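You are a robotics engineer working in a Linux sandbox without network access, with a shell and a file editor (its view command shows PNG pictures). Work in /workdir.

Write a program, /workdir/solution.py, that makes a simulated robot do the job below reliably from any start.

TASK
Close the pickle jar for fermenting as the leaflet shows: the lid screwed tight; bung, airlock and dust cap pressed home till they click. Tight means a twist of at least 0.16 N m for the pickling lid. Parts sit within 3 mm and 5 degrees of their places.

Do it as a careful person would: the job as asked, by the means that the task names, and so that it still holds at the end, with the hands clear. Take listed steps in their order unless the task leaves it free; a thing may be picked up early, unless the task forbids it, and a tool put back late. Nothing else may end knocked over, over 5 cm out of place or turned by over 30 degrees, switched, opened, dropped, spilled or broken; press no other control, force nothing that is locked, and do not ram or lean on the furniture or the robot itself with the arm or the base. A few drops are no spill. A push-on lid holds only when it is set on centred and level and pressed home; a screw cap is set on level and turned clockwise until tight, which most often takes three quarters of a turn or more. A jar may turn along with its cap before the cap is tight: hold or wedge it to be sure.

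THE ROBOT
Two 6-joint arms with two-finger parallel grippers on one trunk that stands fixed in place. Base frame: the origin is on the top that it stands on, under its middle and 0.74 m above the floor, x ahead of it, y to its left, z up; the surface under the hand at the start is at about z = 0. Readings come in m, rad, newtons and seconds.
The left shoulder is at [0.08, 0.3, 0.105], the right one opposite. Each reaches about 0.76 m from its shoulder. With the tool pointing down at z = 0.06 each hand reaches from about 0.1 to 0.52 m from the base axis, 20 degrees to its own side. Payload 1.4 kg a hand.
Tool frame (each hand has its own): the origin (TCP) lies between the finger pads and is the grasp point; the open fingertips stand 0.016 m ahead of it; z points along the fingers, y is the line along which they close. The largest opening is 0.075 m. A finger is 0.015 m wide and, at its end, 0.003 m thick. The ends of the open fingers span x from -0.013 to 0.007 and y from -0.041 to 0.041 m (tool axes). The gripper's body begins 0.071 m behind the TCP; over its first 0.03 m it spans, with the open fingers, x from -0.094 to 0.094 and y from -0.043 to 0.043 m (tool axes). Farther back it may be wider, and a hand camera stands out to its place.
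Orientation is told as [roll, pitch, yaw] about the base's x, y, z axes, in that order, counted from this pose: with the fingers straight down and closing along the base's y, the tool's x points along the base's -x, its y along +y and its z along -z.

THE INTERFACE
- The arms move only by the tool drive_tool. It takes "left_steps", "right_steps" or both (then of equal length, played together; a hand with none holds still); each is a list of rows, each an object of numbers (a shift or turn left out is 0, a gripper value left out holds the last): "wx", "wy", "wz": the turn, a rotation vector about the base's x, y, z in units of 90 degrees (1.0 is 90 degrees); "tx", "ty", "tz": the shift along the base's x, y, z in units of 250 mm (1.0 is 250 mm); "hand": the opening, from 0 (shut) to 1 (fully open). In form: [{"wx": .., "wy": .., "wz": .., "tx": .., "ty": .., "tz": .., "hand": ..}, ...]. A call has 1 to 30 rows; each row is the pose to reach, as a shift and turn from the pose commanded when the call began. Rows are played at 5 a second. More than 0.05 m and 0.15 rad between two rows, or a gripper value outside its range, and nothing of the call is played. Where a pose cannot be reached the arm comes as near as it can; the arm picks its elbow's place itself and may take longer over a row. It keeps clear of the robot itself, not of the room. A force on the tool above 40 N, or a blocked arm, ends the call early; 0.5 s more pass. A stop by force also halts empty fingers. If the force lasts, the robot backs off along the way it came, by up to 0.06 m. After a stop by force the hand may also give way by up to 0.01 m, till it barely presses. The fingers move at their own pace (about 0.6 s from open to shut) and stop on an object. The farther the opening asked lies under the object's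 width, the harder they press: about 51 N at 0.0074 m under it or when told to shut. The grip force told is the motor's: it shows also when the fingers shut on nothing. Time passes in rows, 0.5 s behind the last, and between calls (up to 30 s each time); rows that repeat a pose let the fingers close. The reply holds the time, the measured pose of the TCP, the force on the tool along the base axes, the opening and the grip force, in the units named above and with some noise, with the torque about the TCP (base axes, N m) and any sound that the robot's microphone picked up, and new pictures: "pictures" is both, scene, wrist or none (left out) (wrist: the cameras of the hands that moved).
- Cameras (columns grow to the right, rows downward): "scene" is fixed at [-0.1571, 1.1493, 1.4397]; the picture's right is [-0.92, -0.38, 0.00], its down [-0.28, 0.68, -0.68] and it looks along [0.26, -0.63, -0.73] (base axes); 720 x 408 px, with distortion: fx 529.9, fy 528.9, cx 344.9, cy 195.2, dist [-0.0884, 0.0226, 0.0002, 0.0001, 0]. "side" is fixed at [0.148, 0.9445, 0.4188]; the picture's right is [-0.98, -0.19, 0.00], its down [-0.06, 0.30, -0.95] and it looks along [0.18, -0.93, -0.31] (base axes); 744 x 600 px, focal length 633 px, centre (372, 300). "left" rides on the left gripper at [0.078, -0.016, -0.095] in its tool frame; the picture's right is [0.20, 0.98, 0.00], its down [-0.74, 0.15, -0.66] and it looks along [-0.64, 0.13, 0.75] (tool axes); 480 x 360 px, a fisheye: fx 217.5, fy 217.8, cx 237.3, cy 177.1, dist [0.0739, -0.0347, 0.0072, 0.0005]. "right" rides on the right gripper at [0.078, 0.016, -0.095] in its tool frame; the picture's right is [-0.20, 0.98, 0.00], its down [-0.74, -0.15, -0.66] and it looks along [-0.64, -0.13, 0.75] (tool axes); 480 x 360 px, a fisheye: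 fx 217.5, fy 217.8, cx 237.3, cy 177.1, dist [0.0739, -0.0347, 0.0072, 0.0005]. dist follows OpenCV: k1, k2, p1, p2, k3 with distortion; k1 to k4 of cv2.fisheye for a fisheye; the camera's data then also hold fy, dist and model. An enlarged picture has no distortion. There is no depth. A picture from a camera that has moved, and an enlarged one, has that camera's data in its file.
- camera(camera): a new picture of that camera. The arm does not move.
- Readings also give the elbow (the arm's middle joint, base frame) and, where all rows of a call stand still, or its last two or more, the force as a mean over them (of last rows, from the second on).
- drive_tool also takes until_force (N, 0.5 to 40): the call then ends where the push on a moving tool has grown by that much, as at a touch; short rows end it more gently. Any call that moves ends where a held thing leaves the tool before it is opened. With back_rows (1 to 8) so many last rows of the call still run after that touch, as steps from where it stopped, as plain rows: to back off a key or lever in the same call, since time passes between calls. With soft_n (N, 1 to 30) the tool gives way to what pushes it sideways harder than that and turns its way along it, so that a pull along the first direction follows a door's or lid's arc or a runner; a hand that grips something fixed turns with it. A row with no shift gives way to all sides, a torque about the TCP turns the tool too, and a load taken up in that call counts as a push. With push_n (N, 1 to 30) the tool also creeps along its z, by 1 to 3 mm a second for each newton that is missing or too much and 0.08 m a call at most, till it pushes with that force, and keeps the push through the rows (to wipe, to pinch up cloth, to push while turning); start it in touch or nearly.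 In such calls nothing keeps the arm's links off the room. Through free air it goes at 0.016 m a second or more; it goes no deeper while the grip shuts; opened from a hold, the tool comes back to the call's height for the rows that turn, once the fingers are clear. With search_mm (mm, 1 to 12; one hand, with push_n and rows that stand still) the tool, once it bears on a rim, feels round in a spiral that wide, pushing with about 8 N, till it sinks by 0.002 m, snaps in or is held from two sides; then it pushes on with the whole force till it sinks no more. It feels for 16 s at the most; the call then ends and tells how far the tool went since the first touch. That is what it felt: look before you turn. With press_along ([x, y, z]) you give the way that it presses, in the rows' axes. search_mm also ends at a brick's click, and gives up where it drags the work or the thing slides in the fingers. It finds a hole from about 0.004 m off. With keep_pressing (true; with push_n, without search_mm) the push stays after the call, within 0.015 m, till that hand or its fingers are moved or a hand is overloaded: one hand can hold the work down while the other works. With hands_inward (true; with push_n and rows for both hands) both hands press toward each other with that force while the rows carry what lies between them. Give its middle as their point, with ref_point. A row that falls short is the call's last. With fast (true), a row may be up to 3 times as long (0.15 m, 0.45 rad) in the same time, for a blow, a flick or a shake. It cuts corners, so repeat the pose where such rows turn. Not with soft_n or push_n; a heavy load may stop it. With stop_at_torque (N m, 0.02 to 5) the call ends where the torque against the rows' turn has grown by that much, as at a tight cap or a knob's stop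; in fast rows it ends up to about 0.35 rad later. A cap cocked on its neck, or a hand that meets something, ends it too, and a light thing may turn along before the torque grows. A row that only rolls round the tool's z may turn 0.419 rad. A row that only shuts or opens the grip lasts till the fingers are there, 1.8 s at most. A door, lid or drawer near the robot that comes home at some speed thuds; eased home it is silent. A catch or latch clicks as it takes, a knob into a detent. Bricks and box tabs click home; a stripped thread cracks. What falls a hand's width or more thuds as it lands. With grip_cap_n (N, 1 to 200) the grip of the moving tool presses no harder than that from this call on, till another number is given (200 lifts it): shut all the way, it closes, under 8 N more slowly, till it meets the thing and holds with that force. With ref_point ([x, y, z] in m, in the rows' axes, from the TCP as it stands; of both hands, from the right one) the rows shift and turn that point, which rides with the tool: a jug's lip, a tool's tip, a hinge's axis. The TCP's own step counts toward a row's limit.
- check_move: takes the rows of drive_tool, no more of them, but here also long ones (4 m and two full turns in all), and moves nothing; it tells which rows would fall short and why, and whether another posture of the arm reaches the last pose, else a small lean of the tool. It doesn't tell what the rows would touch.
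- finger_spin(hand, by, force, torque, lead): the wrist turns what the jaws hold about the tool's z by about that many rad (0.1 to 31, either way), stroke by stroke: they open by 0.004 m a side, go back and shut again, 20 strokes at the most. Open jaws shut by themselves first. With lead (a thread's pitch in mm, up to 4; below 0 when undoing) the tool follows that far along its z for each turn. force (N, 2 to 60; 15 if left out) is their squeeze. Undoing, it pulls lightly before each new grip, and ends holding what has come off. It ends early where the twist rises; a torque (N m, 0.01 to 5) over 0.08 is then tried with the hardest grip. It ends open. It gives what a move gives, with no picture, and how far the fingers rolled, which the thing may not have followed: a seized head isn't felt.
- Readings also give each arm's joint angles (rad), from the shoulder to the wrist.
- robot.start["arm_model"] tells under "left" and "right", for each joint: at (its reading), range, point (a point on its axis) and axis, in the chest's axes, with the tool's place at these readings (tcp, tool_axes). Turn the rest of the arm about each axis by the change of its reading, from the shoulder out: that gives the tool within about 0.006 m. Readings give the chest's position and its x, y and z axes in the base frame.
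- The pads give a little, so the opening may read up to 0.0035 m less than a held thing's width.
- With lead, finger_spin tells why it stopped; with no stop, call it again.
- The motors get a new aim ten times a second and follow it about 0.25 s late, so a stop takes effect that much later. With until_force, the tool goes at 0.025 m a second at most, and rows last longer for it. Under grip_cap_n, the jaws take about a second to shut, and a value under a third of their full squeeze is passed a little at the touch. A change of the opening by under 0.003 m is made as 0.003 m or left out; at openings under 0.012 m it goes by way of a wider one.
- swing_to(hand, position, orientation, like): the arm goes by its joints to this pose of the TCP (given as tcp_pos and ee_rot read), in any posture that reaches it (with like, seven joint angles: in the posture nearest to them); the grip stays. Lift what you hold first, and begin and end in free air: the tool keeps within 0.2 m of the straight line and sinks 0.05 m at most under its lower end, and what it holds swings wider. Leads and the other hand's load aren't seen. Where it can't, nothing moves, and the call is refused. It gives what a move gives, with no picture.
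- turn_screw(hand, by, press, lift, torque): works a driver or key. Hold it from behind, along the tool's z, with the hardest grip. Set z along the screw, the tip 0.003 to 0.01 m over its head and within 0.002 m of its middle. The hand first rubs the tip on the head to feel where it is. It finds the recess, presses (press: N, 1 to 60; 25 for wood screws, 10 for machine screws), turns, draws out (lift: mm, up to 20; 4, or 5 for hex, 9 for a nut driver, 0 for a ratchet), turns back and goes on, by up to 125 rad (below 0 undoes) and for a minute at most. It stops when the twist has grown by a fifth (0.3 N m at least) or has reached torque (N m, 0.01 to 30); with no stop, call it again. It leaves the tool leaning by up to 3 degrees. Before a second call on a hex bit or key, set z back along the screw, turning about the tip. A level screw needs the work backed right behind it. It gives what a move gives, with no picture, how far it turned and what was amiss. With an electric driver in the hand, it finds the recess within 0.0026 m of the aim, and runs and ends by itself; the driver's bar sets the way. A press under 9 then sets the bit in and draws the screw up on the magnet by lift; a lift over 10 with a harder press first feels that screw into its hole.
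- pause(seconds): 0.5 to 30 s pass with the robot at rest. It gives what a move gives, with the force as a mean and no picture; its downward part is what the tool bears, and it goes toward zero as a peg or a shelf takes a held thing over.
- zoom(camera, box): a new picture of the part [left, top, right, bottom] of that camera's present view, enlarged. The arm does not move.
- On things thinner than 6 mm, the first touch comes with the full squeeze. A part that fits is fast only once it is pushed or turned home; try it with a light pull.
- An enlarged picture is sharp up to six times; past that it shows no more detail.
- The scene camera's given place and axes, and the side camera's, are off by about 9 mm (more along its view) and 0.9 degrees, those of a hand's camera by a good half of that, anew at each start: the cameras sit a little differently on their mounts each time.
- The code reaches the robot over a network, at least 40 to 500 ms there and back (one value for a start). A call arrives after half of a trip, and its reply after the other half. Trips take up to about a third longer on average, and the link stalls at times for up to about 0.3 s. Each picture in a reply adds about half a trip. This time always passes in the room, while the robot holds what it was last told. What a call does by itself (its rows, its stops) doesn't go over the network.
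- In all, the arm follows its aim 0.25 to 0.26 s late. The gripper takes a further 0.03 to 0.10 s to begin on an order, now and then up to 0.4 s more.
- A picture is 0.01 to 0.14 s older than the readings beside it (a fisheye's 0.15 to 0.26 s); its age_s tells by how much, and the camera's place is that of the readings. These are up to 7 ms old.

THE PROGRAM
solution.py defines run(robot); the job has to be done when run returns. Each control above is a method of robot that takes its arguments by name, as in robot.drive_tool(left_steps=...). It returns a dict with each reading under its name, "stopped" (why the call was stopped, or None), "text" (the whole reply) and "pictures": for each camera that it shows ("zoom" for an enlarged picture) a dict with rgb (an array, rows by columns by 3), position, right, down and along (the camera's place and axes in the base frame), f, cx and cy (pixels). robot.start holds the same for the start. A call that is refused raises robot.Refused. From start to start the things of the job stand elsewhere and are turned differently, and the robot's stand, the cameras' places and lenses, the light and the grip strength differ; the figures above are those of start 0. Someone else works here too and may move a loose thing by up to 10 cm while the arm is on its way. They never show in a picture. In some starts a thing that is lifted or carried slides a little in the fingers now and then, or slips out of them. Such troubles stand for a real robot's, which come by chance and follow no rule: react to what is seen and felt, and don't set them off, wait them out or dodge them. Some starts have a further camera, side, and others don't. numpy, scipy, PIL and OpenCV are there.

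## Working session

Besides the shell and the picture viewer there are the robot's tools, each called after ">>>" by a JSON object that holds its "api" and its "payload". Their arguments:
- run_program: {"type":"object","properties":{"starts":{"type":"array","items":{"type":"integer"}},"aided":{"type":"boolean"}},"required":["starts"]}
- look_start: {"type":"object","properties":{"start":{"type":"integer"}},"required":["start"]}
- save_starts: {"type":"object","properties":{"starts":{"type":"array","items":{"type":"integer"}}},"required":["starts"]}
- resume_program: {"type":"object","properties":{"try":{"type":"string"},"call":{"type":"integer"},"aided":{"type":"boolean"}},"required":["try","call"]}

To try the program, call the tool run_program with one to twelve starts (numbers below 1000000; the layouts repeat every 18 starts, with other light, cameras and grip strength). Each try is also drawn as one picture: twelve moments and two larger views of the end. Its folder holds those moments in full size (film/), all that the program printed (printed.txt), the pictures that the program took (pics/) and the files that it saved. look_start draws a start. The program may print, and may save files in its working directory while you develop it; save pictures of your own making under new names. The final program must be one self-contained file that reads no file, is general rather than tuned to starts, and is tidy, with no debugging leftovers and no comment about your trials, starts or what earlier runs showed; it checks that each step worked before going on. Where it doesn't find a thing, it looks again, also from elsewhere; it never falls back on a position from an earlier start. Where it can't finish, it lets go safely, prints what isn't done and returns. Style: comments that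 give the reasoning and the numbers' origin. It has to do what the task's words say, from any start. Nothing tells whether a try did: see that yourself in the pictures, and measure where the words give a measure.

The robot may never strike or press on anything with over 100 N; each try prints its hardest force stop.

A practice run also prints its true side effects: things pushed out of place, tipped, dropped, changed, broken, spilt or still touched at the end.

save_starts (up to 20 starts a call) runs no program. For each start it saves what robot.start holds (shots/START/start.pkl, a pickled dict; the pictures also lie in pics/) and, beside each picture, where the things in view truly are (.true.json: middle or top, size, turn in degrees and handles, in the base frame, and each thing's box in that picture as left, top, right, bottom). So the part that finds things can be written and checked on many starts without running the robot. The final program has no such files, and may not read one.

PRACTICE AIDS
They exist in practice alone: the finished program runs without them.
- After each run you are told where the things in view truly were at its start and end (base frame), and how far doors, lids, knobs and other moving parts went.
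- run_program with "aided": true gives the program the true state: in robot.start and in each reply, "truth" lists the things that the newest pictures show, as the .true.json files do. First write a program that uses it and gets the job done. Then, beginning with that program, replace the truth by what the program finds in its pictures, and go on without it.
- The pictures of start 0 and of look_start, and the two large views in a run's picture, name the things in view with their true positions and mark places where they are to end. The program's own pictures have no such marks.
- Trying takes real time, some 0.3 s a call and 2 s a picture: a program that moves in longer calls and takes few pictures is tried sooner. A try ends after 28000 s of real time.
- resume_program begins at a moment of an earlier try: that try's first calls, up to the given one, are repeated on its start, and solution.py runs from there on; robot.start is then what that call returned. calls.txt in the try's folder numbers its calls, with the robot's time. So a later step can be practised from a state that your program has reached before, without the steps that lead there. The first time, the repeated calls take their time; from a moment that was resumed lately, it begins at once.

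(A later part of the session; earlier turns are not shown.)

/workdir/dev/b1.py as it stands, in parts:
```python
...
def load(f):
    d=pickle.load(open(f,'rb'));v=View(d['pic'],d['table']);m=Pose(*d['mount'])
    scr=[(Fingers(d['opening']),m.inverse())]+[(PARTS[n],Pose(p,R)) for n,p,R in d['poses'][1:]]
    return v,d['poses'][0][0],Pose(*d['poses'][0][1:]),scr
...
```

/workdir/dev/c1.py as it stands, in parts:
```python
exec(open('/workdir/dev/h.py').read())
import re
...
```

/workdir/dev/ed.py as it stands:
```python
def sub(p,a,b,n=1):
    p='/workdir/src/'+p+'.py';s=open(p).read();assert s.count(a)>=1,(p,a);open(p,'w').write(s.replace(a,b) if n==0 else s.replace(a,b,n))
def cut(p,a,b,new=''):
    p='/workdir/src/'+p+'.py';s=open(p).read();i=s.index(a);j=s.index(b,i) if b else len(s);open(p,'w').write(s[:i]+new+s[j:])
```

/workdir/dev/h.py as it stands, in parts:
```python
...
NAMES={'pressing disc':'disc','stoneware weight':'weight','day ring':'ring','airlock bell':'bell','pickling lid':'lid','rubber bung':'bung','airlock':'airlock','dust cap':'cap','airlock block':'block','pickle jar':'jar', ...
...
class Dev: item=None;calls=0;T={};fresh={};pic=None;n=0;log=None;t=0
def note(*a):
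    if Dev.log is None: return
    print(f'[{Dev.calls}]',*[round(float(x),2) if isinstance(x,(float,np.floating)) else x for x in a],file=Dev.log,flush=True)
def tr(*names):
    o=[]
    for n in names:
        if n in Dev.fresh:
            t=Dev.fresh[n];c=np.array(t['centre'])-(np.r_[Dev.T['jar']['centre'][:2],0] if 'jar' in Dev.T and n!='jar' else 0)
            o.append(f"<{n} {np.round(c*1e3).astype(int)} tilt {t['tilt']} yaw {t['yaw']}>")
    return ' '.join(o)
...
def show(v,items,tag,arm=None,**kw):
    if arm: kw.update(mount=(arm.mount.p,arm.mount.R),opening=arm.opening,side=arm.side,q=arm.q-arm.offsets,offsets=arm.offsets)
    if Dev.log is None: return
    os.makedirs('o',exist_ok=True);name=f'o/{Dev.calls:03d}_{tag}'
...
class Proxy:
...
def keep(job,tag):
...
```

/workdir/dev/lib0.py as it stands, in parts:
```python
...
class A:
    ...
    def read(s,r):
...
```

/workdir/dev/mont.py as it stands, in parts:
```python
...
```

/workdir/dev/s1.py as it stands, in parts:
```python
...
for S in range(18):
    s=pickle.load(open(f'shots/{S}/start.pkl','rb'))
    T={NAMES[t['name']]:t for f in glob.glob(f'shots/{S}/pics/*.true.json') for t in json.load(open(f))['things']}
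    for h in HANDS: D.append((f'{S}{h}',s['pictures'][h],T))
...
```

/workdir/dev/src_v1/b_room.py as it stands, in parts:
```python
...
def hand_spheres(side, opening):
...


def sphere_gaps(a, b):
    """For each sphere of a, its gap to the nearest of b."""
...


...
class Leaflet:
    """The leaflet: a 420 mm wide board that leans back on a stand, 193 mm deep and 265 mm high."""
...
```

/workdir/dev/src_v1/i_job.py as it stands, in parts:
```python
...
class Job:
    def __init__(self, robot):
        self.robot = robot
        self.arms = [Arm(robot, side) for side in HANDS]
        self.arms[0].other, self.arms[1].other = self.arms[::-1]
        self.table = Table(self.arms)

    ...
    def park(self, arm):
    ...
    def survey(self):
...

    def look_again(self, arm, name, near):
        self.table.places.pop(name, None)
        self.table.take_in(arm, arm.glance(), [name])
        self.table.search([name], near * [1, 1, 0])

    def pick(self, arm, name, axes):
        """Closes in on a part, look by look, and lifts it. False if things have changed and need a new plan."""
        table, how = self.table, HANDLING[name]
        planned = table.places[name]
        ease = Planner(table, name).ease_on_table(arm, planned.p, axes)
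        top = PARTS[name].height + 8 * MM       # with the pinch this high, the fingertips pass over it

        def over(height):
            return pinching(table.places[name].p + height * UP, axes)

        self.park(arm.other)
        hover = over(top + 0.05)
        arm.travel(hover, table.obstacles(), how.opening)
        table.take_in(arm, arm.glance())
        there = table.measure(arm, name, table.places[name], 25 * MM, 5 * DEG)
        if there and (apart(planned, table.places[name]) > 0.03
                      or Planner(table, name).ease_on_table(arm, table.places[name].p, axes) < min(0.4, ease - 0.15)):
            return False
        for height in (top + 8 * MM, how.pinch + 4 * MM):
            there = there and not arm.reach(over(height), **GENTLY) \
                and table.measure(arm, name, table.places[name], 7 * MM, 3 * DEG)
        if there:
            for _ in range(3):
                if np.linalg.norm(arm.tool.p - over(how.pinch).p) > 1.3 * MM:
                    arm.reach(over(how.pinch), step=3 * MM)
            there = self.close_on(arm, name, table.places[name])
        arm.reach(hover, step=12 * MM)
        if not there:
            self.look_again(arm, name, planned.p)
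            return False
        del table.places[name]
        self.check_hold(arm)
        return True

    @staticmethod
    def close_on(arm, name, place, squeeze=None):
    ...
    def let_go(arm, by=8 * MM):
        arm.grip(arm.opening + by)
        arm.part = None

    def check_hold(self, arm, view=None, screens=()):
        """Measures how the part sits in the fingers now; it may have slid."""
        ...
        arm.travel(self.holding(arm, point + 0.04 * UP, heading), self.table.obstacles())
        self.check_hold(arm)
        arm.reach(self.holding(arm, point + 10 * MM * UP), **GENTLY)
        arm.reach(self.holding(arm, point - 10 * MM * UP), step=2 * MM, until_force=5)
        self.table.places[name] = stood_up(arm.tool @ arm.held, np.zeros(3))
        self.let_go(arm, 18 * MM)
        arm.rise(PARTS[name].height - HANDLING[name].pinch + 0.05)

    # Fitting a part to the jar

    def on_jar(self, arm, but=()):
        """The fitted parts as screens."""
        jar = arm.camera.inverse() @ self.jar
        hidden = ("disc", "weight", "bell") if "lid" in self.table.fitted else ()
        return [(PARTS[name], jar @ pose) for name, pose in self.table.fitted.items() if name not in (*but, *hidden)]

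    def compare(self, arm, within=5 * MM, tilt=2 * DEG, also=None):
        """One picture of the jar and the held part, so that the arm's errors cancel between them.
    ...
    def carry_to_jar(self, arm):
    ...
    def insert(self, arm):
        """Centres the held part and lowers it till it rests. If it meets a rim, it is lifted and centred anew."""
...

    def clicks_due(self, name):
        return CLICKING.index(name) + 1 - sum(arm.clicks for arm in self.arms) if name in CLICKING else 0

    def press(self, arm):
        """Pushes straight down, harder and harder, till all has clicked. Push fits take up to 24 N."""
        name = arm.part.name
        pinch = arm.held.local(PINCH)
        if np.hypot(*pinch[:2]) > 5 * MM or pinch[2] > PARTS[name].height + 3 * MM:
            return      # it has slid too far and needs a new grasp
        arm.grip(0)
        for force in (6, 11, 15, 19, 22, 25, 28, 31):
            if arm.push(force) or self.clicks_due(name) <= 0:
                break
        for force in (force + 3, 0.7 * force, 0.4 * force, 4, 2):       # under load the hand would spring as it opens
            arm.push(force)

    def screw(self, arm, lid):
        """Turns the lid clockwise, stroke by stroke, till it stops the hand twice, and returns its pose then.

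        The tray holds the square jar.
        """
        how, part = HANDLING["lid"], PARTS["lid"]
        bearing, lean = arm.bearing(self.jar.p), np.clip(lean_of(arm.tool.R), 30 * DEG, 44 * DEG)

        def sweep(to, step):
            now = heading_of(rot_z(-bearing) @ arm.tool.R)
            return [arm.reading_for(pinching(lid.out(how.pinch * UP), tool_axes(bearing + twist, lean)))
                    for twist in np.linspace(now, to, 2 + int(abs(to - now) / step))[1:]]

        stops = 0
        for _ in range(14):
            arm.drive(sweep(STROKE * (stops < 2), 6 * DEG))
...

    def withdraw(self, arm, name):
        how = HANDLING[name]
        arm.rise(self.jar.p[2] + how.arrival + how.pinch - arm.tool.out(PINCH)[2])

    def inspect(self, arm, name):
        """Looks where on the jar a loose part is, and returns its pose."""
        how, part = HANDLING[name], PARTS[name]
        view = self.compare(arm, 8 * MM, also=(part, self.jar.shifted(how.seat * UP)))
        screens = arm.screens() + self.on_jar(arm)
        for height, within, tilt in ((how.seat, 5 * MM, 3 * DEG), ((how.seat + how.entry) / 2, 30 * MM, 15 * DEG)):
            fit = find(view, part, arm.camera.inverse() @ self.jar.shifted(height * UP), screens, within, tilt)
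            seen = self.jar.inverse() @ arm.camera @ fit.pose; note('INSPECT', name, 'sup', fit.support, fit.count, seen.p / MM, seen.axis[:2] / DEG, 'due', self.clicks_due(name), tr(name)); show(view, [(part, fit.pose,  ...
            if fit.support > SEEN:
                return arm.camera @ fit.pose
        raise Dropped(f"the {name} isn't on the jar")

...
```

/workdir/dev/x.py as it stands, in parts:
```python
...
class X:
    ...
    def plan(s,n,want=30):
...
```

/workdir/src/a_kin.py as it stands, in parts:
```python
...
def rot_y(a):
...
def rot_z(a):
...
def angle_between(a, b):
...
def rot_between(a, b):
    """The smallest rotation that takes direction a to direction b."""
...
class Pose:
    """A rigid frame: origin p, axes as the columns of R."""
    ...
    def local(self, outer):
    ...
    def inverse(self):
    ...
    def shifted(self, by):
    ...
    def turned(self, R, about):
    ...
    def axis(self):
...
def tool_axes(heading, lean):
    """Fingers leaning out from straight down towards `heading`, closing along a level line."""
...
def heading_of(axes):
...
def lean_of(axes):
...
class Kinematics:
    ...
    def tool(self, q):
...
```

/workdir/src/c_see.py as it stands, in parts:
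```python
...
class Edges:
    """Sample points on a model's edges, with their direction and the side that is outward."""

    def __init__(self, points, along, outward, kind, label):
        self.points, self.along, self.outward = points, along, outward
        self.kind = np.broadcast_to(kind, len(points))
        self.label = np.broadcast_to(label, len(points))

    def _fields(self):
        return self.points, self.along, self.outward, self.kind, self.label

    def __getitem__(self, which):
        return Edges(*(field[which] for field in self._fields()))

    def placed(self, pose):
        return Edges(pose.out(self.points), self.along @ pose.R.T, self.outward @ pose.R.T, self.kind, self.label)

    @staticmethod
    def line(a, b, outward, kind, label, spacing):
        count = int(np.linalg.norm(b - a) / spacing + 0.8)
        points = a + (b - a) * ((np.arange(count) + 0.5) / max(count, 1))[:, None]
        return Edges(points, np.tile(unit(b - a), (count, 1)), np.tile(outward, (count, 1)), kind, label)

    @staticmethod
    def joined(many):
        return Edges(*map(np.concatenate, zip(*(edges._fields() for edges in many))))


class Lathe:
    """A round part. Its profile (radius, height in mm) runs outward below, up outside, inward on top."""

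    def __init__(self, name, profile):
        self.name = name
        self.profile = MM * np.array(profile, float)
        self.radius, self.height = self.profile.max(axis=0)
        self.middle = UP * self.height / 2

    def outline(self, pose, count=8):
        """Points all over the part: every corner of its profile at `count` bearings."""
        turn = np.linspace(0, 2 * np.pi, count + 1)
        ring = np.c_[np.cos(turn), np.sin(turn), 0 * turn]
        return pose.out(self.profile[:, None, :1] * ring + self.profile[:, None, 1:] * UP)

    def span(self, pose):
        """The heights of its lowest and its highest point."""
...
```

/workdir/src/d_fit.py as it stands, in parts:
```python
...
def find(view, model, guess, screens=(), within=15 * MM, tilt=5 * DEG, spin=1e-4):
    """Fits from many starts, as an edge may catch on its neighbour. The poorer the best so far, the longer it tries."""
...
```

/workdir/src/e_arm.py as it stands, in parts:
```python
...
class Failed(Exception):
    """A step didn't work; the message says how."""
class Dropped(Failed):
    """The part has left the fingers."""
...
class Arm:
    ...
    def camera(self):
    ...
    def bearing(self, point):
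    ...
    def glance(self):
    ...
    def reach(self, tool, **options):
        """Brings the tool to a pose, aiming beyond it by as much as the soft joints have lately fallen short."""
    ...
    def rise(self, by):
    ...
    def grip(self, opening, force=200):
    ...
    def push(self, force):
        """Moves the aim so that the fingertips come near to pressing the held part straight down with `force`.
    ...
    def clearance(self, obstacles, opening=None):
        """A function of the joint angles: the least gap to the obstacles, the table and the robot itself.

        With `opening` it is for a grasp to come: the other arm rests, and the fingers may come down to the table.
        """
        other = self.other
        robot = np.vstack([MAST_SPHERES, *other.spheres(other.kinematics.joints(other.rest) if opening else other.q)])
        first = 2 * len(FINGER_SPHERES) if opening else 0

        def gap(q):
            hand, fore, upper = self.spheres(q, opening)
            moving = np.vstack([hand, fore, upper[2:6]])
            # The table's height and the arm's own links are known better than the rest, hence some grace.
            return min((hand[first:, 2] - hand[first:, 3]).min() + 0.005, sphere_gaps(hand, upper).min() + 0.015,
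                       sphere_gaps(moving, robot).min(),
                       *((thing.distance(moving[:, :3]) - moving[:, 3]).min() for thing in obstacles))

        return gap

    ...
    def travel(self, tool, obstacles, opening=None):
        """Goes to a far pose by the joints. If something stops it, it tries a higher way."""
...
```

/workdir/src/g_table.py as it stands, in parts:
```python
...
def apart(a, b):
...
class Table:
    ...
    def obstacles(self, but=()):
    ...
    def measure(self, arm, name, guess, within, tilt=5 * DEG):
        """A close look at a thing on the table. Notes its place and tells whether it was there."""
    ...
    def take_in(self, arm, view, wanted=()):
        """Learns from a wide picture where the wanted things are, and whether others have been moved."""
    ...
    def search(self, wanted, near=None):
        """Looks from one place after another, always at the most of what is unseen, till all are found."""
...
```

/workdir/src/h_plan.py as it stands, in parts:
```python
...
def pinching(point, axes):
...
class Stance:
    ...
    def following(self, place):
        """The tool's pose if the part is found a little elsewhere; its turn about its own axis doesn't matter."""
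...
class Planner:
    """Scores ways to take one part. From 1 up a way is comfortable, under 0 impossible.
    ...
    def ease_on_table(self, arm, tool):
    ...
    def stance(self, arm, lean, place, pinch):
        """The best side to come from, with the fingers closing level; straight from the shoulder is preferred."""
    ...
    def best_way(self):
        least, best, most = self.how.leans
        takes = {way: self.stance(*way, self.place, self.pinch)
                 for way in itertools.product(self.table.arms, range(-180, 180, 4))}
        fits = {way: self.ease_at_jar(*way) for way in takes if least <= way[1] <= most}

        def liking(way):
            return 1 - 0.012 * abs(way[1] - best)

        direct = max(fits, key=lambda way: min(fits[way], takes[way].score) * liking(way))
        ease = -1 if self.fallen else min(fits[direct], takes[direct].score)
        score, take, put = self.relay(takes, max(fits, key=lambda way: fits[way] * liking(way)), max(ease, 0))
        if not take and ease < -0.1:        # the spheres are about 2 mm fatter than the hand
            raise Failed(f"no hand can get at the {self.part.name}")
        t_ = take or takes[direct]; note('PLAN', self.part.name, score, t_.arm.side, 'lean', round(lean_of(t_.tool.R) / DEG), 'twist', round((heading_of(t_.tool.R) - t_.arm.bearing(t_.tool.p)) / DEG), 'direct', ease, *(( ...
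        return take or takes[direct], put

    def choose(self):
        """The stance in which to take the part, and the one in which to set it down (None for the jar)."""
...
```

```bash
cd /workdir && python - <<'E'
exec(open('/workdir/dev/ed.py').read())
sub('e_arm','''        first = 2 * len(FINGER_SPHERES) if opening else 0
''','''        tips = np.flatnonzero(hand_spheres(self.side, 0)[:, 2] > -15 * MM) if opening else []
''')
sub('e_arm','(hand[first:, 2] - hand[first:, 3]).min() + 0.005, sphere_gaps(hand, upper).min() + 0.015,\n                       sphere_gaps(moving, robot).min(),','np.delete(hand[:, 2] - hand[:, 3], tips).min() + 0.005,\n                       sphere_gaps(hand, upper).min() + 0.015, sphere_gaps(moving, robot).min(),')
sub('e_arm','and the fingers may come down','and the fingertips may come down')
sub('h_plan','''        takes = {way: self.stance(*way, self.place, self.pinch)
                 for way in itertools.product(self.table.arms, range(-180, 180, 4))}
''','''        flanged = self.part.radius > 0.6 * self.how.width       # a stem or knob can only be had from above
        takes = {way: self.stance(*way, self.place, self.pinch)
                 for way in itertools.product(self.table.arms, range(-28, 61, 4) if flanged else range(-180, 180, 4))}
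''')
sub('i_job','''        self.robot = robot
        self.arms = [Arm(robot, side) for side in HANDS]
''','''        self.robot, self.ear = robot, Ear()
        self.arms = [Arm(robot, side, self.ear) for side in HANDS]
''')
cut('i_job','    def look_again(','    @staticmethod\n    def close_on','''    def look_again(self, arm, name, near):
        self.table.places.pop(name, None)
        self.table.tumbled.add(name)
        self.table.take_in(arm, arm.glance(), [name])
        self.table.search([name], near * [1, 1, 0])

    def pick(self, name, stance):
        """Closes in on a part, look by look, and lifts it. False if things have changed and need a new plan."""
        table, arm, part = self.table, stance.arm, PARTS[name]
        # From this far above the grasp on, the fingertips pass over the part.
        clear = part.span(stance.place)[1] + 8 * MM - stance.tool.out(PINCH)[2]

        def over(height):
            return stance.following(table.places[name]).shifted(height * UP)

        def ease():
            planner = Planner(table, name)
            return planner.ease_on_table(arm, stance.following(planner.place))

        self.park(arm.other)
        hover, planned_ease = over(clear + 0.05), ease()
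        arm.travel(hover, table.obstacles(), HANDLING[name].opening)
        table.take_in(arm, arm.glance())
        there, blocked = table.measure(arm, name, table.places[name], 25 * MM), None
        if there and (apart(stance.place, table.places[name]) > 0.03 or ease() < min(0.4, planned_ease - 0.15)
                      or angle_between(stance.place.axis, table.places[name].axis) > 8 * DEG):
            return False
        for height in (clear + 8 * MM, 4 * MM):
            if there and not blocked:
                blocked = arm.reach(over(height), **GENTLY)
                there = table.measure(arm, name, table.places[name], 7 * MM, 3 * DEG)
        if there and not blocked:
            for _ in range(3):
                if np.linalg.norm(arm.tool.p - over(0).p) > 1.3 * MM:
                    arm.reach(over(0), step=3 * MM)
            there = self.close_on(arm, name, table.places[name])
        arm.reach(hover, step=12 * MM)
        if not there:
            self.look_again(arm, name, stance.place.p)
        elif blocked:
            table.barred.append((arm, over(0)))
        else:
            del table.places[name]
            self.check_hold(arm)
        return bool(arm.part)

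''')
sub('i_job','''        arm.grip(arm.opening + by)
        arm.part = None
''','''        arm.part = None
        arm.grip(arm.opening + by)
''')
cut('i_job','    @staticmethod\n    def holding','    # Fitting a part to the jar','''    @staticmethod
    def holding(arm, foot, heading, axis=UP):
        """The tool's pose that has the held part's foot here and its axis so."""
        axes = rot_z(heading - heading_of(arm.tool.R)) @ arm.tool.R
        axes = rot_between(axes @ arm.held.axis, axis) @ axes
        return Pose(foot - axes @ arm.held.p, axes)

    def set_down(self, stance):
        arm, part = stance.arm, stance.arm.part

        def over(height):
            return self.holding(arm, stance.place.p + height * UP, heading_of(stance.tool.R), stance.place.axis)

        arm.travel(over(0.04), self.table.obstacles())
        self.check_hold(arm)
        arm.reach(over(12 * MM), **GENTLY)
        arm.reach(over(-12 * MM), step=1.5 * MM, until_force=4)
        self.table.places[part.name] = arm.tool @ arm.held
        note('SET DOWN', (arm.tool @ arm.held).p / MM, (arm.tool @ arm.held).axis / DEG)  #D
        self.let_go(arm, 20 * MM)
        arm.rise(part.span(stance.place)[1] + 0.05 - stance.tool.out(PINCH)[2])
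        self.table.tumbled.add(part.name)
        if not self.table.measure(arm, part.name, self.table.places[part.name], 20 * MM):
            self.look_again(arm, part.name, stance.place.p)

''')
cut('i_job','    def clicks_due(','    def screw(','''    def press(self, arm):
        """Pushes straight down, harder and harder, till all has clicked. Push fits take up to 24 N."""
        pinch = arm.held.local(PINCH)
        if np.hypot(*pinch[:2]) > 5 * MM or pinch[2] > arm.part.height + 3 * MM:
            return      # it has slid too far and needs a new grasp
        for attempt in range(3):
            if attempt and not self.comes_loose(arm):
                self.ear.due = 0
            if self.ear.due == 0:
                break
            for force in (6, 11, 15, 19, 22, 25, 28, 31):
                if arm.push(force) or self.ear.due == 0:
                    break
            for force in (force, 0.7 * force, 0.4 * force, 3):
                arm.push(force)
        arm.push(0)     # under load the hand would spring as it opens

    @staticmethod
    def comes_loose(arm):
        """A light pull. A fit that is loose comes up with it, which it has to before it can click anew."""
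        height = arm.tool.p[2]
        for force in (-1, -2, -3, -3, -4):
            arm.push(force)
            if arm.tool.p[2] > height + 4 * MM:     # the joints' play makes up to 2.5 mm
                return True
        return False

''')
cut('i_job','    def withdraw(','    def inspect(','''    def withdraw(self, arm, name):
        how = HANDLING[name]
        above = self.jar.out((how.arrival + how.pinch) * UP)
        arm.rise(max(above[2] - arm.tool.out(PINCH)[2], 0))
        if np.linalg.norm(arm.tool.out(PINCH) - above) > 0.025:
            arm.travel(pinching(above, tool_axes(arm.bearing(above), lean_of(arm.tool.R))), self.table.obstacles())

''')
cut('i_job','    def inspect(',None,'''    def inspect(self, arm, name, within):
        """Looks where on the jar a loose part is, and returns its pose."""
        how, part = HANDLING[name], PARTS[name]
        view = self.compare(arm, within, also=(part, self.jar.shifted(how.seat * UP)))
        screens = arm.screens() + self.on_jar(arm)
        for height, within, tilt in ((how.seat, 5 * MM, 3 * DEG), ((how.seat + how.entry) / 2, 30 * MM, 15 * DEG)):
            fit = find(view, part, arm.camera.inverse() @ self.jar.shifted(height * UP), screens, within, tilt)
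            seen = self.jar.inverse() @ arm.camera @ fit.pose; note('INSPECT', name, 'sup', fit.support, fit.count, seen.p / MM, seen.axis[:2] / DEG, 'due', self.ear.due, tr(name)); show(view, [(part, fit.pose, screens)], name + '_done', arm=arm)  #D
            if fit.support > SEEN:
                return arm.camera @ fit.pose
        raise Dropped(f"the {name} isn't on the jar")

    def put_in(self, arm):
        """Brings the held part to its place, makes it fast and lets go. Returns its pose as seen afterwards."""
        name = arm.part.name
        try:
            if apart(arm.tool, self.jar) > 0.04:
                self.carry_to_jar(arm)
            self.insert(arm)
            if name in CLICKING:
                self.press(arm)
            place = arm.tool @ arm.held
            self.let_go(arm, 7 * MM if name == "weight" else 14 * MM)       # the jar's mouth is narrow
            if name == "lid":
                place = self.screw(arm, place)
        except Dropped:
            note('DROPPED', name, (arm.tool.p - self.jar.p) / MM); keep(self, name + '_dropped')  #D
            if apart(arm.tool, self.jar) > 0.08:
                raise
            arm.grip(HANDLING[name].width + 6 * MM)     # it may have fallen onto the jar, or even into its place
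            self.withdraw(arm, name)
            return self.inspect(arm, name, 22 * MM)
        self.withdraw(arm, name)
        return place if name == "lid" else self.inspect(arm, name, 8 * MM)

    def is_home(self, name, off, tilt):
        """The task allows 3 mm and 5 degrees; the pictures are good to about 0.5 mm and 1 degree."""
        if name == "bell":      # only a sliver shows, but anywhere on the cup's floor is near enough
            return off[2] < 5 * MM
        if name in CLICKING and off[2] > 1.2 * MM:      # before its click, it stands 1.5 to 2 mm proud
            self.ear.due = max(self.ear.due, 1)
        miss = abs(off[2]) if name in ON_AXIS else np.linalg.norm(off)
        return miss < 2.4 * MM and tilt < 4 * DEG and not (name in CLICKING and self.ear.due)

    def make_fast(self, arm):
        """Puts the held part in its place and checks it. While it isn't home, it is taken hold of again."""
        name, how, middle = arm.part.name, HANDLING[arm.part.name], arm.part.middle
        for attempt in range(5):
            place = self.put_in(arm)
            off = self.jar.local(place.out(middle)) - middle - how.seat * UP
            if self.is_home(name, off, place.tilt):
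                self.table.fitted[name] = ORIGIN.shifted(how.seat * UP + off * [1, 1, 0] * (name not in ON_AXIS))
                return
            note('RETAKE', name, off / MM)  #D
            if attempt == 4:
                raise Failed(f"the {name} doesn't sit right")
            axes = rot_between(UP, place.axis) @ tool_axes(arm.bearing(self.jar.p), lean_of(arm.tool.R))
            grasp = pinching(place.out(how.pinch * UP), axes)
            arm.grip(how.width + (6 if name == "weight" else 14) * MM)
            arm.reach(grasp.shifted(25 * MM * UP), **GENTLY)
            arm.reach(grasp, **GENTLY)
            if not self.close_on(arm, name, place):
                self.withdraw(arm, name)
                raise Dropped(f"the {name} isn't where it seemed to be")

    def fit(self, name):
        self.ear.due += name in CLICKING
        for _ in range(14):
            take, put = Planner(self.table, name).choose()
            arm = take.arm
            try:
                if self.pick(name, take) and put:
                    self.set_down(put)
                elif arm.part:
                    self.make_fast(arm)
                    keep(self, name + '_done')  #D
                    return
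            except Dropped:
                note('DROPPED', name); keep(self, name + '_dropped')  #D
                arm.grip(WIDEST)
                self.robot.pause(seconds=3)     # it may still be rolling
                self.look_again(arm, name, arm.tool.p)
            except (Failed, self.robot.Refused) as failure:
                if not arm.part:
                    raise
                print(f"Putting the {name} back to start afresh: {failure}.")
                arm.rise(0.05)
                self.set_down(take)
        raise Failed(f"the {name} couldn't be brought to the jar")

    def finish(self):
        """Leaves both hands empty and clear of the work."""
        for arm in self.arms:
            try:
                if arm.part:
                    arm.reach(arm.tool.shifted(-arm.tool.p[2] * UP), step=4 * MM, until_force=4)
                    self.let_go(arm, 20 * MM)
                    arm.rise(0.08)
                self.park(arm)
            except (Failed, self.robot.Refused) as failure:
                print(f"The {arm.side} hand stays where it is: {failure}.")


def run(robot):
    robot = Proxy(robot)  #D
    job = Job(robot)
    try:
        job.survey()
        keep(job, 'survey')  #D
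        for name in PARTS:
            job.fit(name)
        print("The jar is closed: the lid is tight, and the bung, the airlock and the cap are home.")
    except (Failed, robot.Refused) as failure:
        print(f"Stopped, as {failure}. Not fitted: {', '.join(name for name in PARTS if name not in job.table.fitted)}.")
    job.finish()
''')
E
cat > dev/p2.py <<'E'
exec(open('/workdir/dev/h.py').read())
class R:
    def check_move(s,**k): return dict(text='ok')
Dev.log=sys.stdout
rnd=np.random.default_rng(0);tilt=float(sys.argv[1])*DEG
for S in map(int,sys.argv[2:]):
    r=R();r.start=pickle.load(open(f'shots/{S}/start.pkl','rb'))
    T={NAMES[t['name']]:t for f in glob.glob(f'shots/{S}/pics/*.true.json') for t in json.load(open(f))['things']}
    job=Job(r);tb=job.table
    for n in SHAPES:
        if n in T: tb.places[n]=ORIGIN.shifted([*T[n]['centre'][:2],0])
    t=T['leaflet'];h=np.radians(t['yaw']+90);tb.leaflet=Leaflet(np.array(t['centre'][:2])-.0965*np.array([np.cos(h),np.sin(h)]),h)
    print('START',S)
    for n in PARTS:
        t0=time.time()
        if tilt: p=tb.places[n];tb.places[n]=p.turned(rot_z(rnd.uniform(0,7))@rot_y(tilt),p.out(PARTS[n].middle));p=tb.places[n];tb.places[n]=p.shifted(-PARTS[n].span(p)[0]*UP)
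        try:
            if not tilt or n not in('disc','lid','ring'): Planner(tb,n).choose()
        except Failed as e: print(e)
        if time.time()-t0>5: print('   took',time.time()-t0)
        del tb.places[n];tb.fitted[n]=ORIGIN.shifted(UP*HANDLING[n].seat)
E
time python dev/p2.py 0 1 13 2 11; time python dev/p2.py 90 1 13 2 11;time python dev/p2.py 180 1 13
```

```text
START 1
[0] PLAN disc 1.4 right lean 40 twist 0 direct 1.4
[0] PLAN weight 0.65 right lean 16 twist -100 direct 0.65
[0] PLAN lid 1.4 right lean 32 twist 0 direct 1.4
[0] PLAN ring 1.4 right lean 28 twist 0 direct 1.4
[0] PLAN bung 1.3 right lean 36 twist 51 direct 1.3
[0] PLAN airlock 1.03 right lean 40 twist -72 direct 1.03
[0] allowed? right 5 40 ok
[0] PLAN bell 0.4 right lean -4 twist -20 direct 0.31 via [150. 140.   0.] tilt 0.0 lean -4.0
[0] allowed? right -9 -4 ok
[0] PLAN cap 0.27 right lean -24 twist -29 direct -0.4 via [150. 220.   0.] tilt 0.0 lean -24.0
[0] allowed? right -26 -24 ok
START 13
[0] PLAN disc 1.4 right lean 24 twist 0 direct 1.4
[0] PLAN weight 0.64 right lean 20 twist 20 direct 0.64
[0] PLAN lid 1.4 left lean 44 twist 0 direct 1.4
[0] PLAN ring 0.91 left lean 40 twist 82 direct 0.91
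[0] allowed? left -9 40 ok
[0] PLAN bung 1.36 right lean 28 twist 0 direct 1.36
[0] PLAN airlock 1.4 right lean 40 twist 0 direct 1.4
[0] PLAN bell 0.68 right lean 48 twist 72 direct 0.68
[0] allowed? right -28 48 ok
[0] PLAN cap 1.27 right lean 40 twist 20 direct 1.27
START 2
[0] PLAN disc 1.4 right lean 24 twist 0 direct 1.4
[0] PLAN weight 1.36 right lean 20 twist 20 direct 1.36
[0] PLAN lid 1.03 right lean 32 twist 81 direct 1.03
[0] allowed? right -2 32 ok
[0] PLAN ring 1.4 right lean 28 twist 0 direct 1.4
[0] PLAN bung 0.5 right lean 44 twist 81 direct 0.5
[0] PLAN airlock 1.13 right lean 36 twist 71 direct 1.13
[0] allowed? right 3 36 ok
[0] PLAN bell 1.4 right lean 44 twist 0 direct 1.4
[0] PLAN cap 0.45 right lean 32 twist 92 direct 0.45
[0] allowed? right -50 32 ok
START 11
[0] PLAN disc 1.4 left lean 24 twist 0 direct 1.4
[0] PLAN weight 1.32 left lean 20 twist -40 direct 1.32
[0] PLAN lid 1.4 left lean 32 twist 0 direct 1.4
[0] PLAN ring 1.4 left lean 28 twist 0 direct 1.4
[0] PLAN bung 1.13 left lean 28 twist 91 direct 1.13
[0] allowed? left 6 28 ok
[0] PLAN airlock 1.4 left lean 36 twist 0 direct 1.4
[0] PLAN bell 1.32 left lean 44 twist -41 direct 1.32
[0] allowed? left 12 44 ok
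[0] PLAN cap 1.28 left lean 40 twist 0 direct 1.28
START 1
[0] PLAN weight 0.02 right lean -14 twist -66 direct -1 via [190.7 319.   21. ] tilt 90.0 lean -14.0
   took 5.771358251571655
[0] PLAN bung 0.08 right lean 30 twist -43 direct -1 via [136.9 230.9  16.5] tilt 90.0 lean 30.0
[0] PLAN airlock 1.19 right lean 46 twist -6 direct -1 via [ 256.9 -205.5    9.9] tilt 71.68 lean 64.32
[0] allowed? right -14 46 ok
[0] allowed? right -22 64 ok
   took 5.268161058425903
[0] PLAN bell 0.15 right lean -22 twist -54 direct -1 via [148.8 213.    3.6] tilt 17.43 lean 50.57
[0] allowed? right 0 -22 ok
[0] PLAN cap 0.1 right lean -14 twist -23 direct -1 via [149.3 218.   11.7] tilt 32.56 lean 43.44
[0] allowed? right -39 -14 ok
START 13
no hand can get at the weight
[0] PLAN bung 0.12 right lean -6 twist -32 direct -1 via [136.9 230.9  16.5] tilt 90.0 lean -6.0
[0] PLAN airlock 6.97 right lean 34 twist 9 direct -1 via [ 376.8 -265.8    4.3] tilt 59.68 lean 64.32
[0] PLAN bell 0.14 right lean 46 twist 56 direct -1 via [153.3 217.3   2.1] tilt 10.29 lean -33.71
[0] allowed? right -40 46 ok
[0] PLAN cap 0.13 right lean 26 twist -101 direct -1 via [151.9 218.4  13.7] tilt 39.2 lean -24.8
START 2
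[0] PLAN weight 0.15 left lean 46 twist 92 direct -1 via [233.8  21.5   4.5] tilt 12.45 lean -31.55
[0] PLAN bung 0.01 right lean 2 twist 6 direct -1 via [136.9 230.9  16.5] tilt 90.0 lean 2.0
[0] PLAN airlock 0.12 right lean -6 twist 85 direct -1 via [102.4 259.7  17.5] tilt 90.0 lean -6.0
[0] allowed? right 13 -6 ok
[0] PLAN bell 0.12 right lean 10 twist -39 direct -1 via [131.7 235.2  11.9] tilt 90.0 lean 10.0
[0] PLAN cap 0.1 right lean 50 twist 57 direct -1 via [150.8 219.3   5.7] tilt 15.2 lean -24.8
[0] allowed? right -68 50 ok
START 11
[0] PLAN weight 0.3 left lean 46 twist 18 direct -1 via [ 146.1 -178.6    4.5] tilt 12.45 lean -31.55
[0] PLAN bung 0.21 right lean 46 twist 24 direct -1 via [ 153.1 -222.4    2.5] tilt 13.35 lean -30.65
[0] allowed? right -40 -31 ok
[0] PLAN airlock 0.35 right lean 42 twist 44 direct -1 via [ 150. -140.    0.] tilt 0.0 lean -48.0
[0] allowed? right -49 -48 ok
[0] PLAN bell 0.22 right lean 42 twist 17 direct -1 via [155.6 -21.8   2.9] tilt 14.29 lean -33.71
[0] PLAN cap 0.29 right lean 46 twist -38 direct -1 via [ 151.1 -219.3    7.1] tilt 19.2 lean -24.8
[0] allowed? right 1 -25 ok
START 1
[0] PLAN weight 0.05 right lean -8 twist -94 direct -1 via [ 262.2 -273.9   32.9] tilt 123.16 lean 48.84
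[0] allowed? right -29 49 ok
   took 6.550083637237549
[0] PLAN bung 0.07 right lean 48 twist 45 direct -1 via [ 259.5 -272.9   21.1] tilt 101.35 lean -30.65
[0] allowed? right -59 -31 ok
[0] PLAN airlock 0.59 right lean 24 twist -1 direct -1 via [ 260.6 -146.2   36.7] tilt 105.1 lean -50.9
[0] allowed? right 8 24 ok
   took 5.301025629043579
[0] PLAN bell 0.06 right lean -24 twist -48 direct -1 via [132.8 234.3  22.3] tilt 109.72 lean 46.28
[0] allowed? right 10 -24 ok
[0] PLAN cap 0.01 right lean -32 twist 3 direct -1 via [147.  222.5  23.2] tilt 98.19 lean 49.81
[0] allowed? right -7 -32 ok
   took 5.711960554122925
START 13
[0] PLAN weight 0.03 left lean 48 twist -47 direct -1 via [ 164.  -127.6   25.7] tilt 100.45 lean -31.55
[0] PLAN bung 0.15 right lean -28 twist 120 direct -1 via [ 153.  -156.2   22. ] tilt 103.88 lean 48.12
[0] allowed? right -67 48 ok
   took 5.384429454803467
[0] PLAN airlock 4.23 right lean -32 twist -104 direct -1 via [ 368.7 -266.6   15. ] tilt 83.68 lean 64.32
[0] PLAN bell 0.06 left lean 40 twist -1 direct -1 via [237.6 279.2  23.2] tilt 111.64 lean -28.36
[0] allowed? left 13 -28 ok
   took 6.385636329650879
[0] PLAN cap 0.01 right lean -28 twist -88 direct -1 via [ 386.8 -257.9   24.4] tilt 108.56 lean 43.44
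   took 6.737054347991943
real	0m28.610s
user	0m28.705s
sys	0m0.052s

real	0m30.011s
user	0m30.154s
sys	0m0.056s

real	0m53.263s
user	0m53.421s
sys	0m0.036s
```

```bash
cd /workdir && ls && ls src dev && wc -l src/*.py && cat dev/h.py && cat dev/ed.py
```

```text
dev
pics
runs
shots
solution.py
src
start0
dev:
F.sh
K.sh
L.sh
S.sh
__pycache__
b1.py
base.py
bundle.py
c1.py
c2.py
c3.py
c4.py
c5.py
c6.py
col.py
e1.py
e2.py
ed.py
f1.py
g1.py
g2.py
h.py
j0.py
j1.py
j2.py
j3.py
j4.py
j5.py
k2.py
k3.py
kin.py
kin0.py
kin1.py
lib0.py
lk.py
m1.png
m2.png
meas.py
mk.sh
mont.py
p1.py
p2.py
prof.py
raw.py
rel.py
res1.pkl
s1.py
s2.py
slides.py
src_v1
t.py
v1.py
v2.py
x.py

src:
a_kin.py
b_room.py
c_see.py
d_fit.py
e_arm.py
f_spot.py
g_table.py
h_plan.py
i_job.py
  159 src/a_kin.py
   63 src/b_room.py
  227 src/c_see.py
  269 src/d_fit.py
  299 src/e_arm.py
   76 src/f_spot.py
  130 src/g_table.py
  178 src/h_plan.py
  401 src/i_job.py
 1802 total
# practice harness: logs calls, saves overlays
import sys,pickle,os,time,glob,json
sys.path.insert(0,'/workdir/dev')
for f_ in sorted(glob.glob('/workdir/src/*.py')): exec(compile(open(f_).read(),f_,'exec'))
from mont import mont
np.set_printoptions(precision=1,suppress=True,linewidth=250)
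NAMES={'pressing disc':'disc','stoneware weight':'weight','day ring':'ring','airlock bell':'bell','pickling lid':'lid','rubber bung':'bung','airlock':'airlock','dust cap':'cap','airlock block':'block','pickle jar':'jar','pickling leaflet':'leaflet','canning jar':'can'}
def truth(r): return {NAMES.get(t['name'],t['name']):t for t in r.get('truth') or []}
class Dev: item=None;calls=0;T={};fresh={};pic=None;n=0;log=None;t=0
def note(*a):
    if Dev.log is None: return
    print(f'[{Dev.calls}]',*[round(float(x),2) if isinstance(x,(float,np.floating)) else x for x in a],file=Dev.log,flush=True)
def tr(*names):
    o=[]
    for n in names:
        if n in Dev.fresh:
            t=Dev.fresh[n];c=np.array(t['centre'])-(np.r_[Dev.T['jar']['centre'][:2],0] if 'jar' in Dev.T and n!='jar' else 0)
            o.append(f"<{n} {np.round(c*1e3).astype(int)} tilt {t['tilt']} yaw {t['yaw']}>")
    return ' '.join(o)
def overlay(v,items,up=1,text=''):
    im=cv2.resize(v.rgb[:,:,::-1].astype('u1'),None,fx=up,fy=up,interpolation=cv2.INTER_CUBIC)
    for model,pose,screens in items:
        e,px,n=drawn(v,model,pose,screens)
        if len(px)==0: continue
        off,cl=edge_offsets(v,e,px,n,2.0)
        for p,o,c in zip(px,off,cl):
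            cv2.circle(im,tuple(int(x) for x in np.round(((p+.5)*up-.5)*16)),14,(0,255,0) if abs(o)<1 and c>.3 else (0,0,255),-1,cv2.LINE_AA,4)
    if v.size[0]==480: im=im[::-1,::-1].copy()
    cv2.putText(im,text,(3,16),0,.55,(0,0,0),3);cv2.putText(im,text,(3,16),0,.55,(255,255,255),1)
    return im
def show(v,items,tag,arm=None,**kw):
    if arm: kw.update(mount=(arm.mount.p,arm.mount.R),opening=arm.opening,side=arm.side,q=arm.q-arm.offsets,offsets=arm.offsets)
    if Dev.log is None: return
    os.makedirs('o',exist_ok=True);name=f'o/{Dev.calls:03d}_{tag}'
    cv2.imwrite(name+'.jpg',overlay(v,items,text=f'{Dev.calls} {tag}'),[1,92])
    pickle.dump(dict(pic=Dev.pic,table=v.table,T=dict(Dev.T),fresh=Dev.fresh,poses=[(getattr(m,'name',''),p.p,p.R) for m,p,_ in items],**kw),open(name+'.pkl','wb'))
class Proxy:
    def __init__(s,robot):
        s.r=robot;s.start=robot.start;s.Refused=robot.Refused;Dev.T.update(truth(robot.start));Dev.log=open('log.txt','w')
    def __getattr__(s,name):
        def call(**kw):
            r=getattr(s.r,name)(**kw);Dev.calls+=1;Dev.t=r.get('t',Dev.t)
            if r.get('pictures'):
                Dev.fresh=truth(r);Dev.T.update(Dev.fresh);Dev.pic=list(r['pictures'].values())[0]
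            if name in('drive_tool',):
                h='left' if 'left_steps' in kw else 'right';rows=kw[h+'_steps'];l=rows[-1]
                ex={k:v for k,v in r.items() if k not in('stopped','text','truth','pictures','t') and not k.startswith(('left_','right_','chest')) and 'joints allow' not in k}
                ex.update({k:v for k,v in r.items() if k.startswith(h) and k[len(h)+1:] not in('tcp_pos','ee_rot','force','moment','opening','grip_force','joint angles','elbow','mean force') and 'joints allow' not in k})
                f=lambda x,n=1:np.array2string(np.round(np.array(x,float),n),precision=n,separator=',').replace(' ','')
                note(f"   t={r['t']:.0f} {h[0]} {len(rows)}r",f([l[k]*250 for k in('tx','ty','tz')]),f([l[k]*90 for k in('wx','wy','wz')]),{k:v for k,v in kw.items() if 'steps' not in k} or '','->',f(np.array(r[h+'_tcp_pos'])*1e3),'F',f(r[h+'_force']),'M',f(r[h+'_moment'],2),'o',round(r[h+'_opening']*1e3,1),r[h+'_grip_force'],(r['stopped'] or '')[:90],{k:str(v)[:100] for k,v in ex.items() if not k.startswith('stopped')} or '')
                if len(kw)>1 or r['stopped']: print(Dev.calls,r['text'],file=open('texts.txt','a'))
            return r
        return call
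def true_obstacles(skip=()):
    o=[]
    for n,t in Dev.T.items():
        c=np.array(t['centre'])
        if n in skip: continue
        if n=='leaflet':
            h=np.radians(t['yaw']+90);o.append(Leaflet(c[:2]-.0965*np.array([np.cos(h),np.sin(h)]),h))
        elif n=='jar': o+=[Post(c,.042,.165),Post(c,.015,.135,(.031,.031)),Post(c,0,.04,(.059,.059)),Post(c,0,.012,(.013,.082))]
        else: o.append(Post(c,t['size'][0]/2*(1.4 if n=='block' else 1),t['foot_top_z'][1]))
    return o
def keep(job,tag):
    P_(open(f'state_{Dev.calls}_{tag}.pkl','wb')).dump(dict(job=job,T=Dev.T,calls=Dev.calls));note('STATE',tag)
class P_(pickle.Pickler):
    def persistent_id(s,o):
        if isinstance(o,Proxy): return '@robot'
        if isinstance(o,list) and o and isinstance(o[0],tuple) and isinstance(o[0][0],View): return '@looks'
        return o.__name__ if isinstance(o,type) and globals().get(o.__name__) is o else None
class U_(pickle.Unpickler):
    def persistent_load(s,n): return Dev.robot if n=='@robot' else [] if n=='@looks' else globals()[n]
def restore(robot,path):
    Dev.robot=robot;st=U_(open(glob.glob('/workdir/runs/'+path)[0],'rb')).load();Dev.T.update(st['T']);Dev.calls=st['calls'];return st['job']
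def leaflet_err(L):
    if 'leaflet' not in Dev.T or not L: return L and L.frame.p
    t=Dev.T['leaflet'];h=np.radians(t['yaw']+90);c=np.array(t['centre'][:2])-.0965*np.array([np.cos(h),np.sin(h)])
    return np.round((L.frame.p[:2]-c)*1e3),round((rotvec_of(L.frame.R)[2]-h)/DEG)
def err(n,pose):
    if n not in Dev.T: return np.round(pose.p*1e3,1)
    return np.round((pose.p-np.r_[Dev.T[n]['centre'][:2],0])*1e3,1)
def sub(p,a,b,n=1):
    p='/workdir/src/'+p+'.py';s=open(p).read();assert s.count(a)>=1,(p,a);open(p,'w').write(s.replace(a,b) if n==0 else s.replace(a,b,n))
def cut(p,a,b,new=''):
    p='/workdir/src/'+p+'.py';s=open(p).read();i=s.index(a);j=s.index(b,i) if b else len(s);open(p,'w').write(s[:i]+new+s[j:])
```

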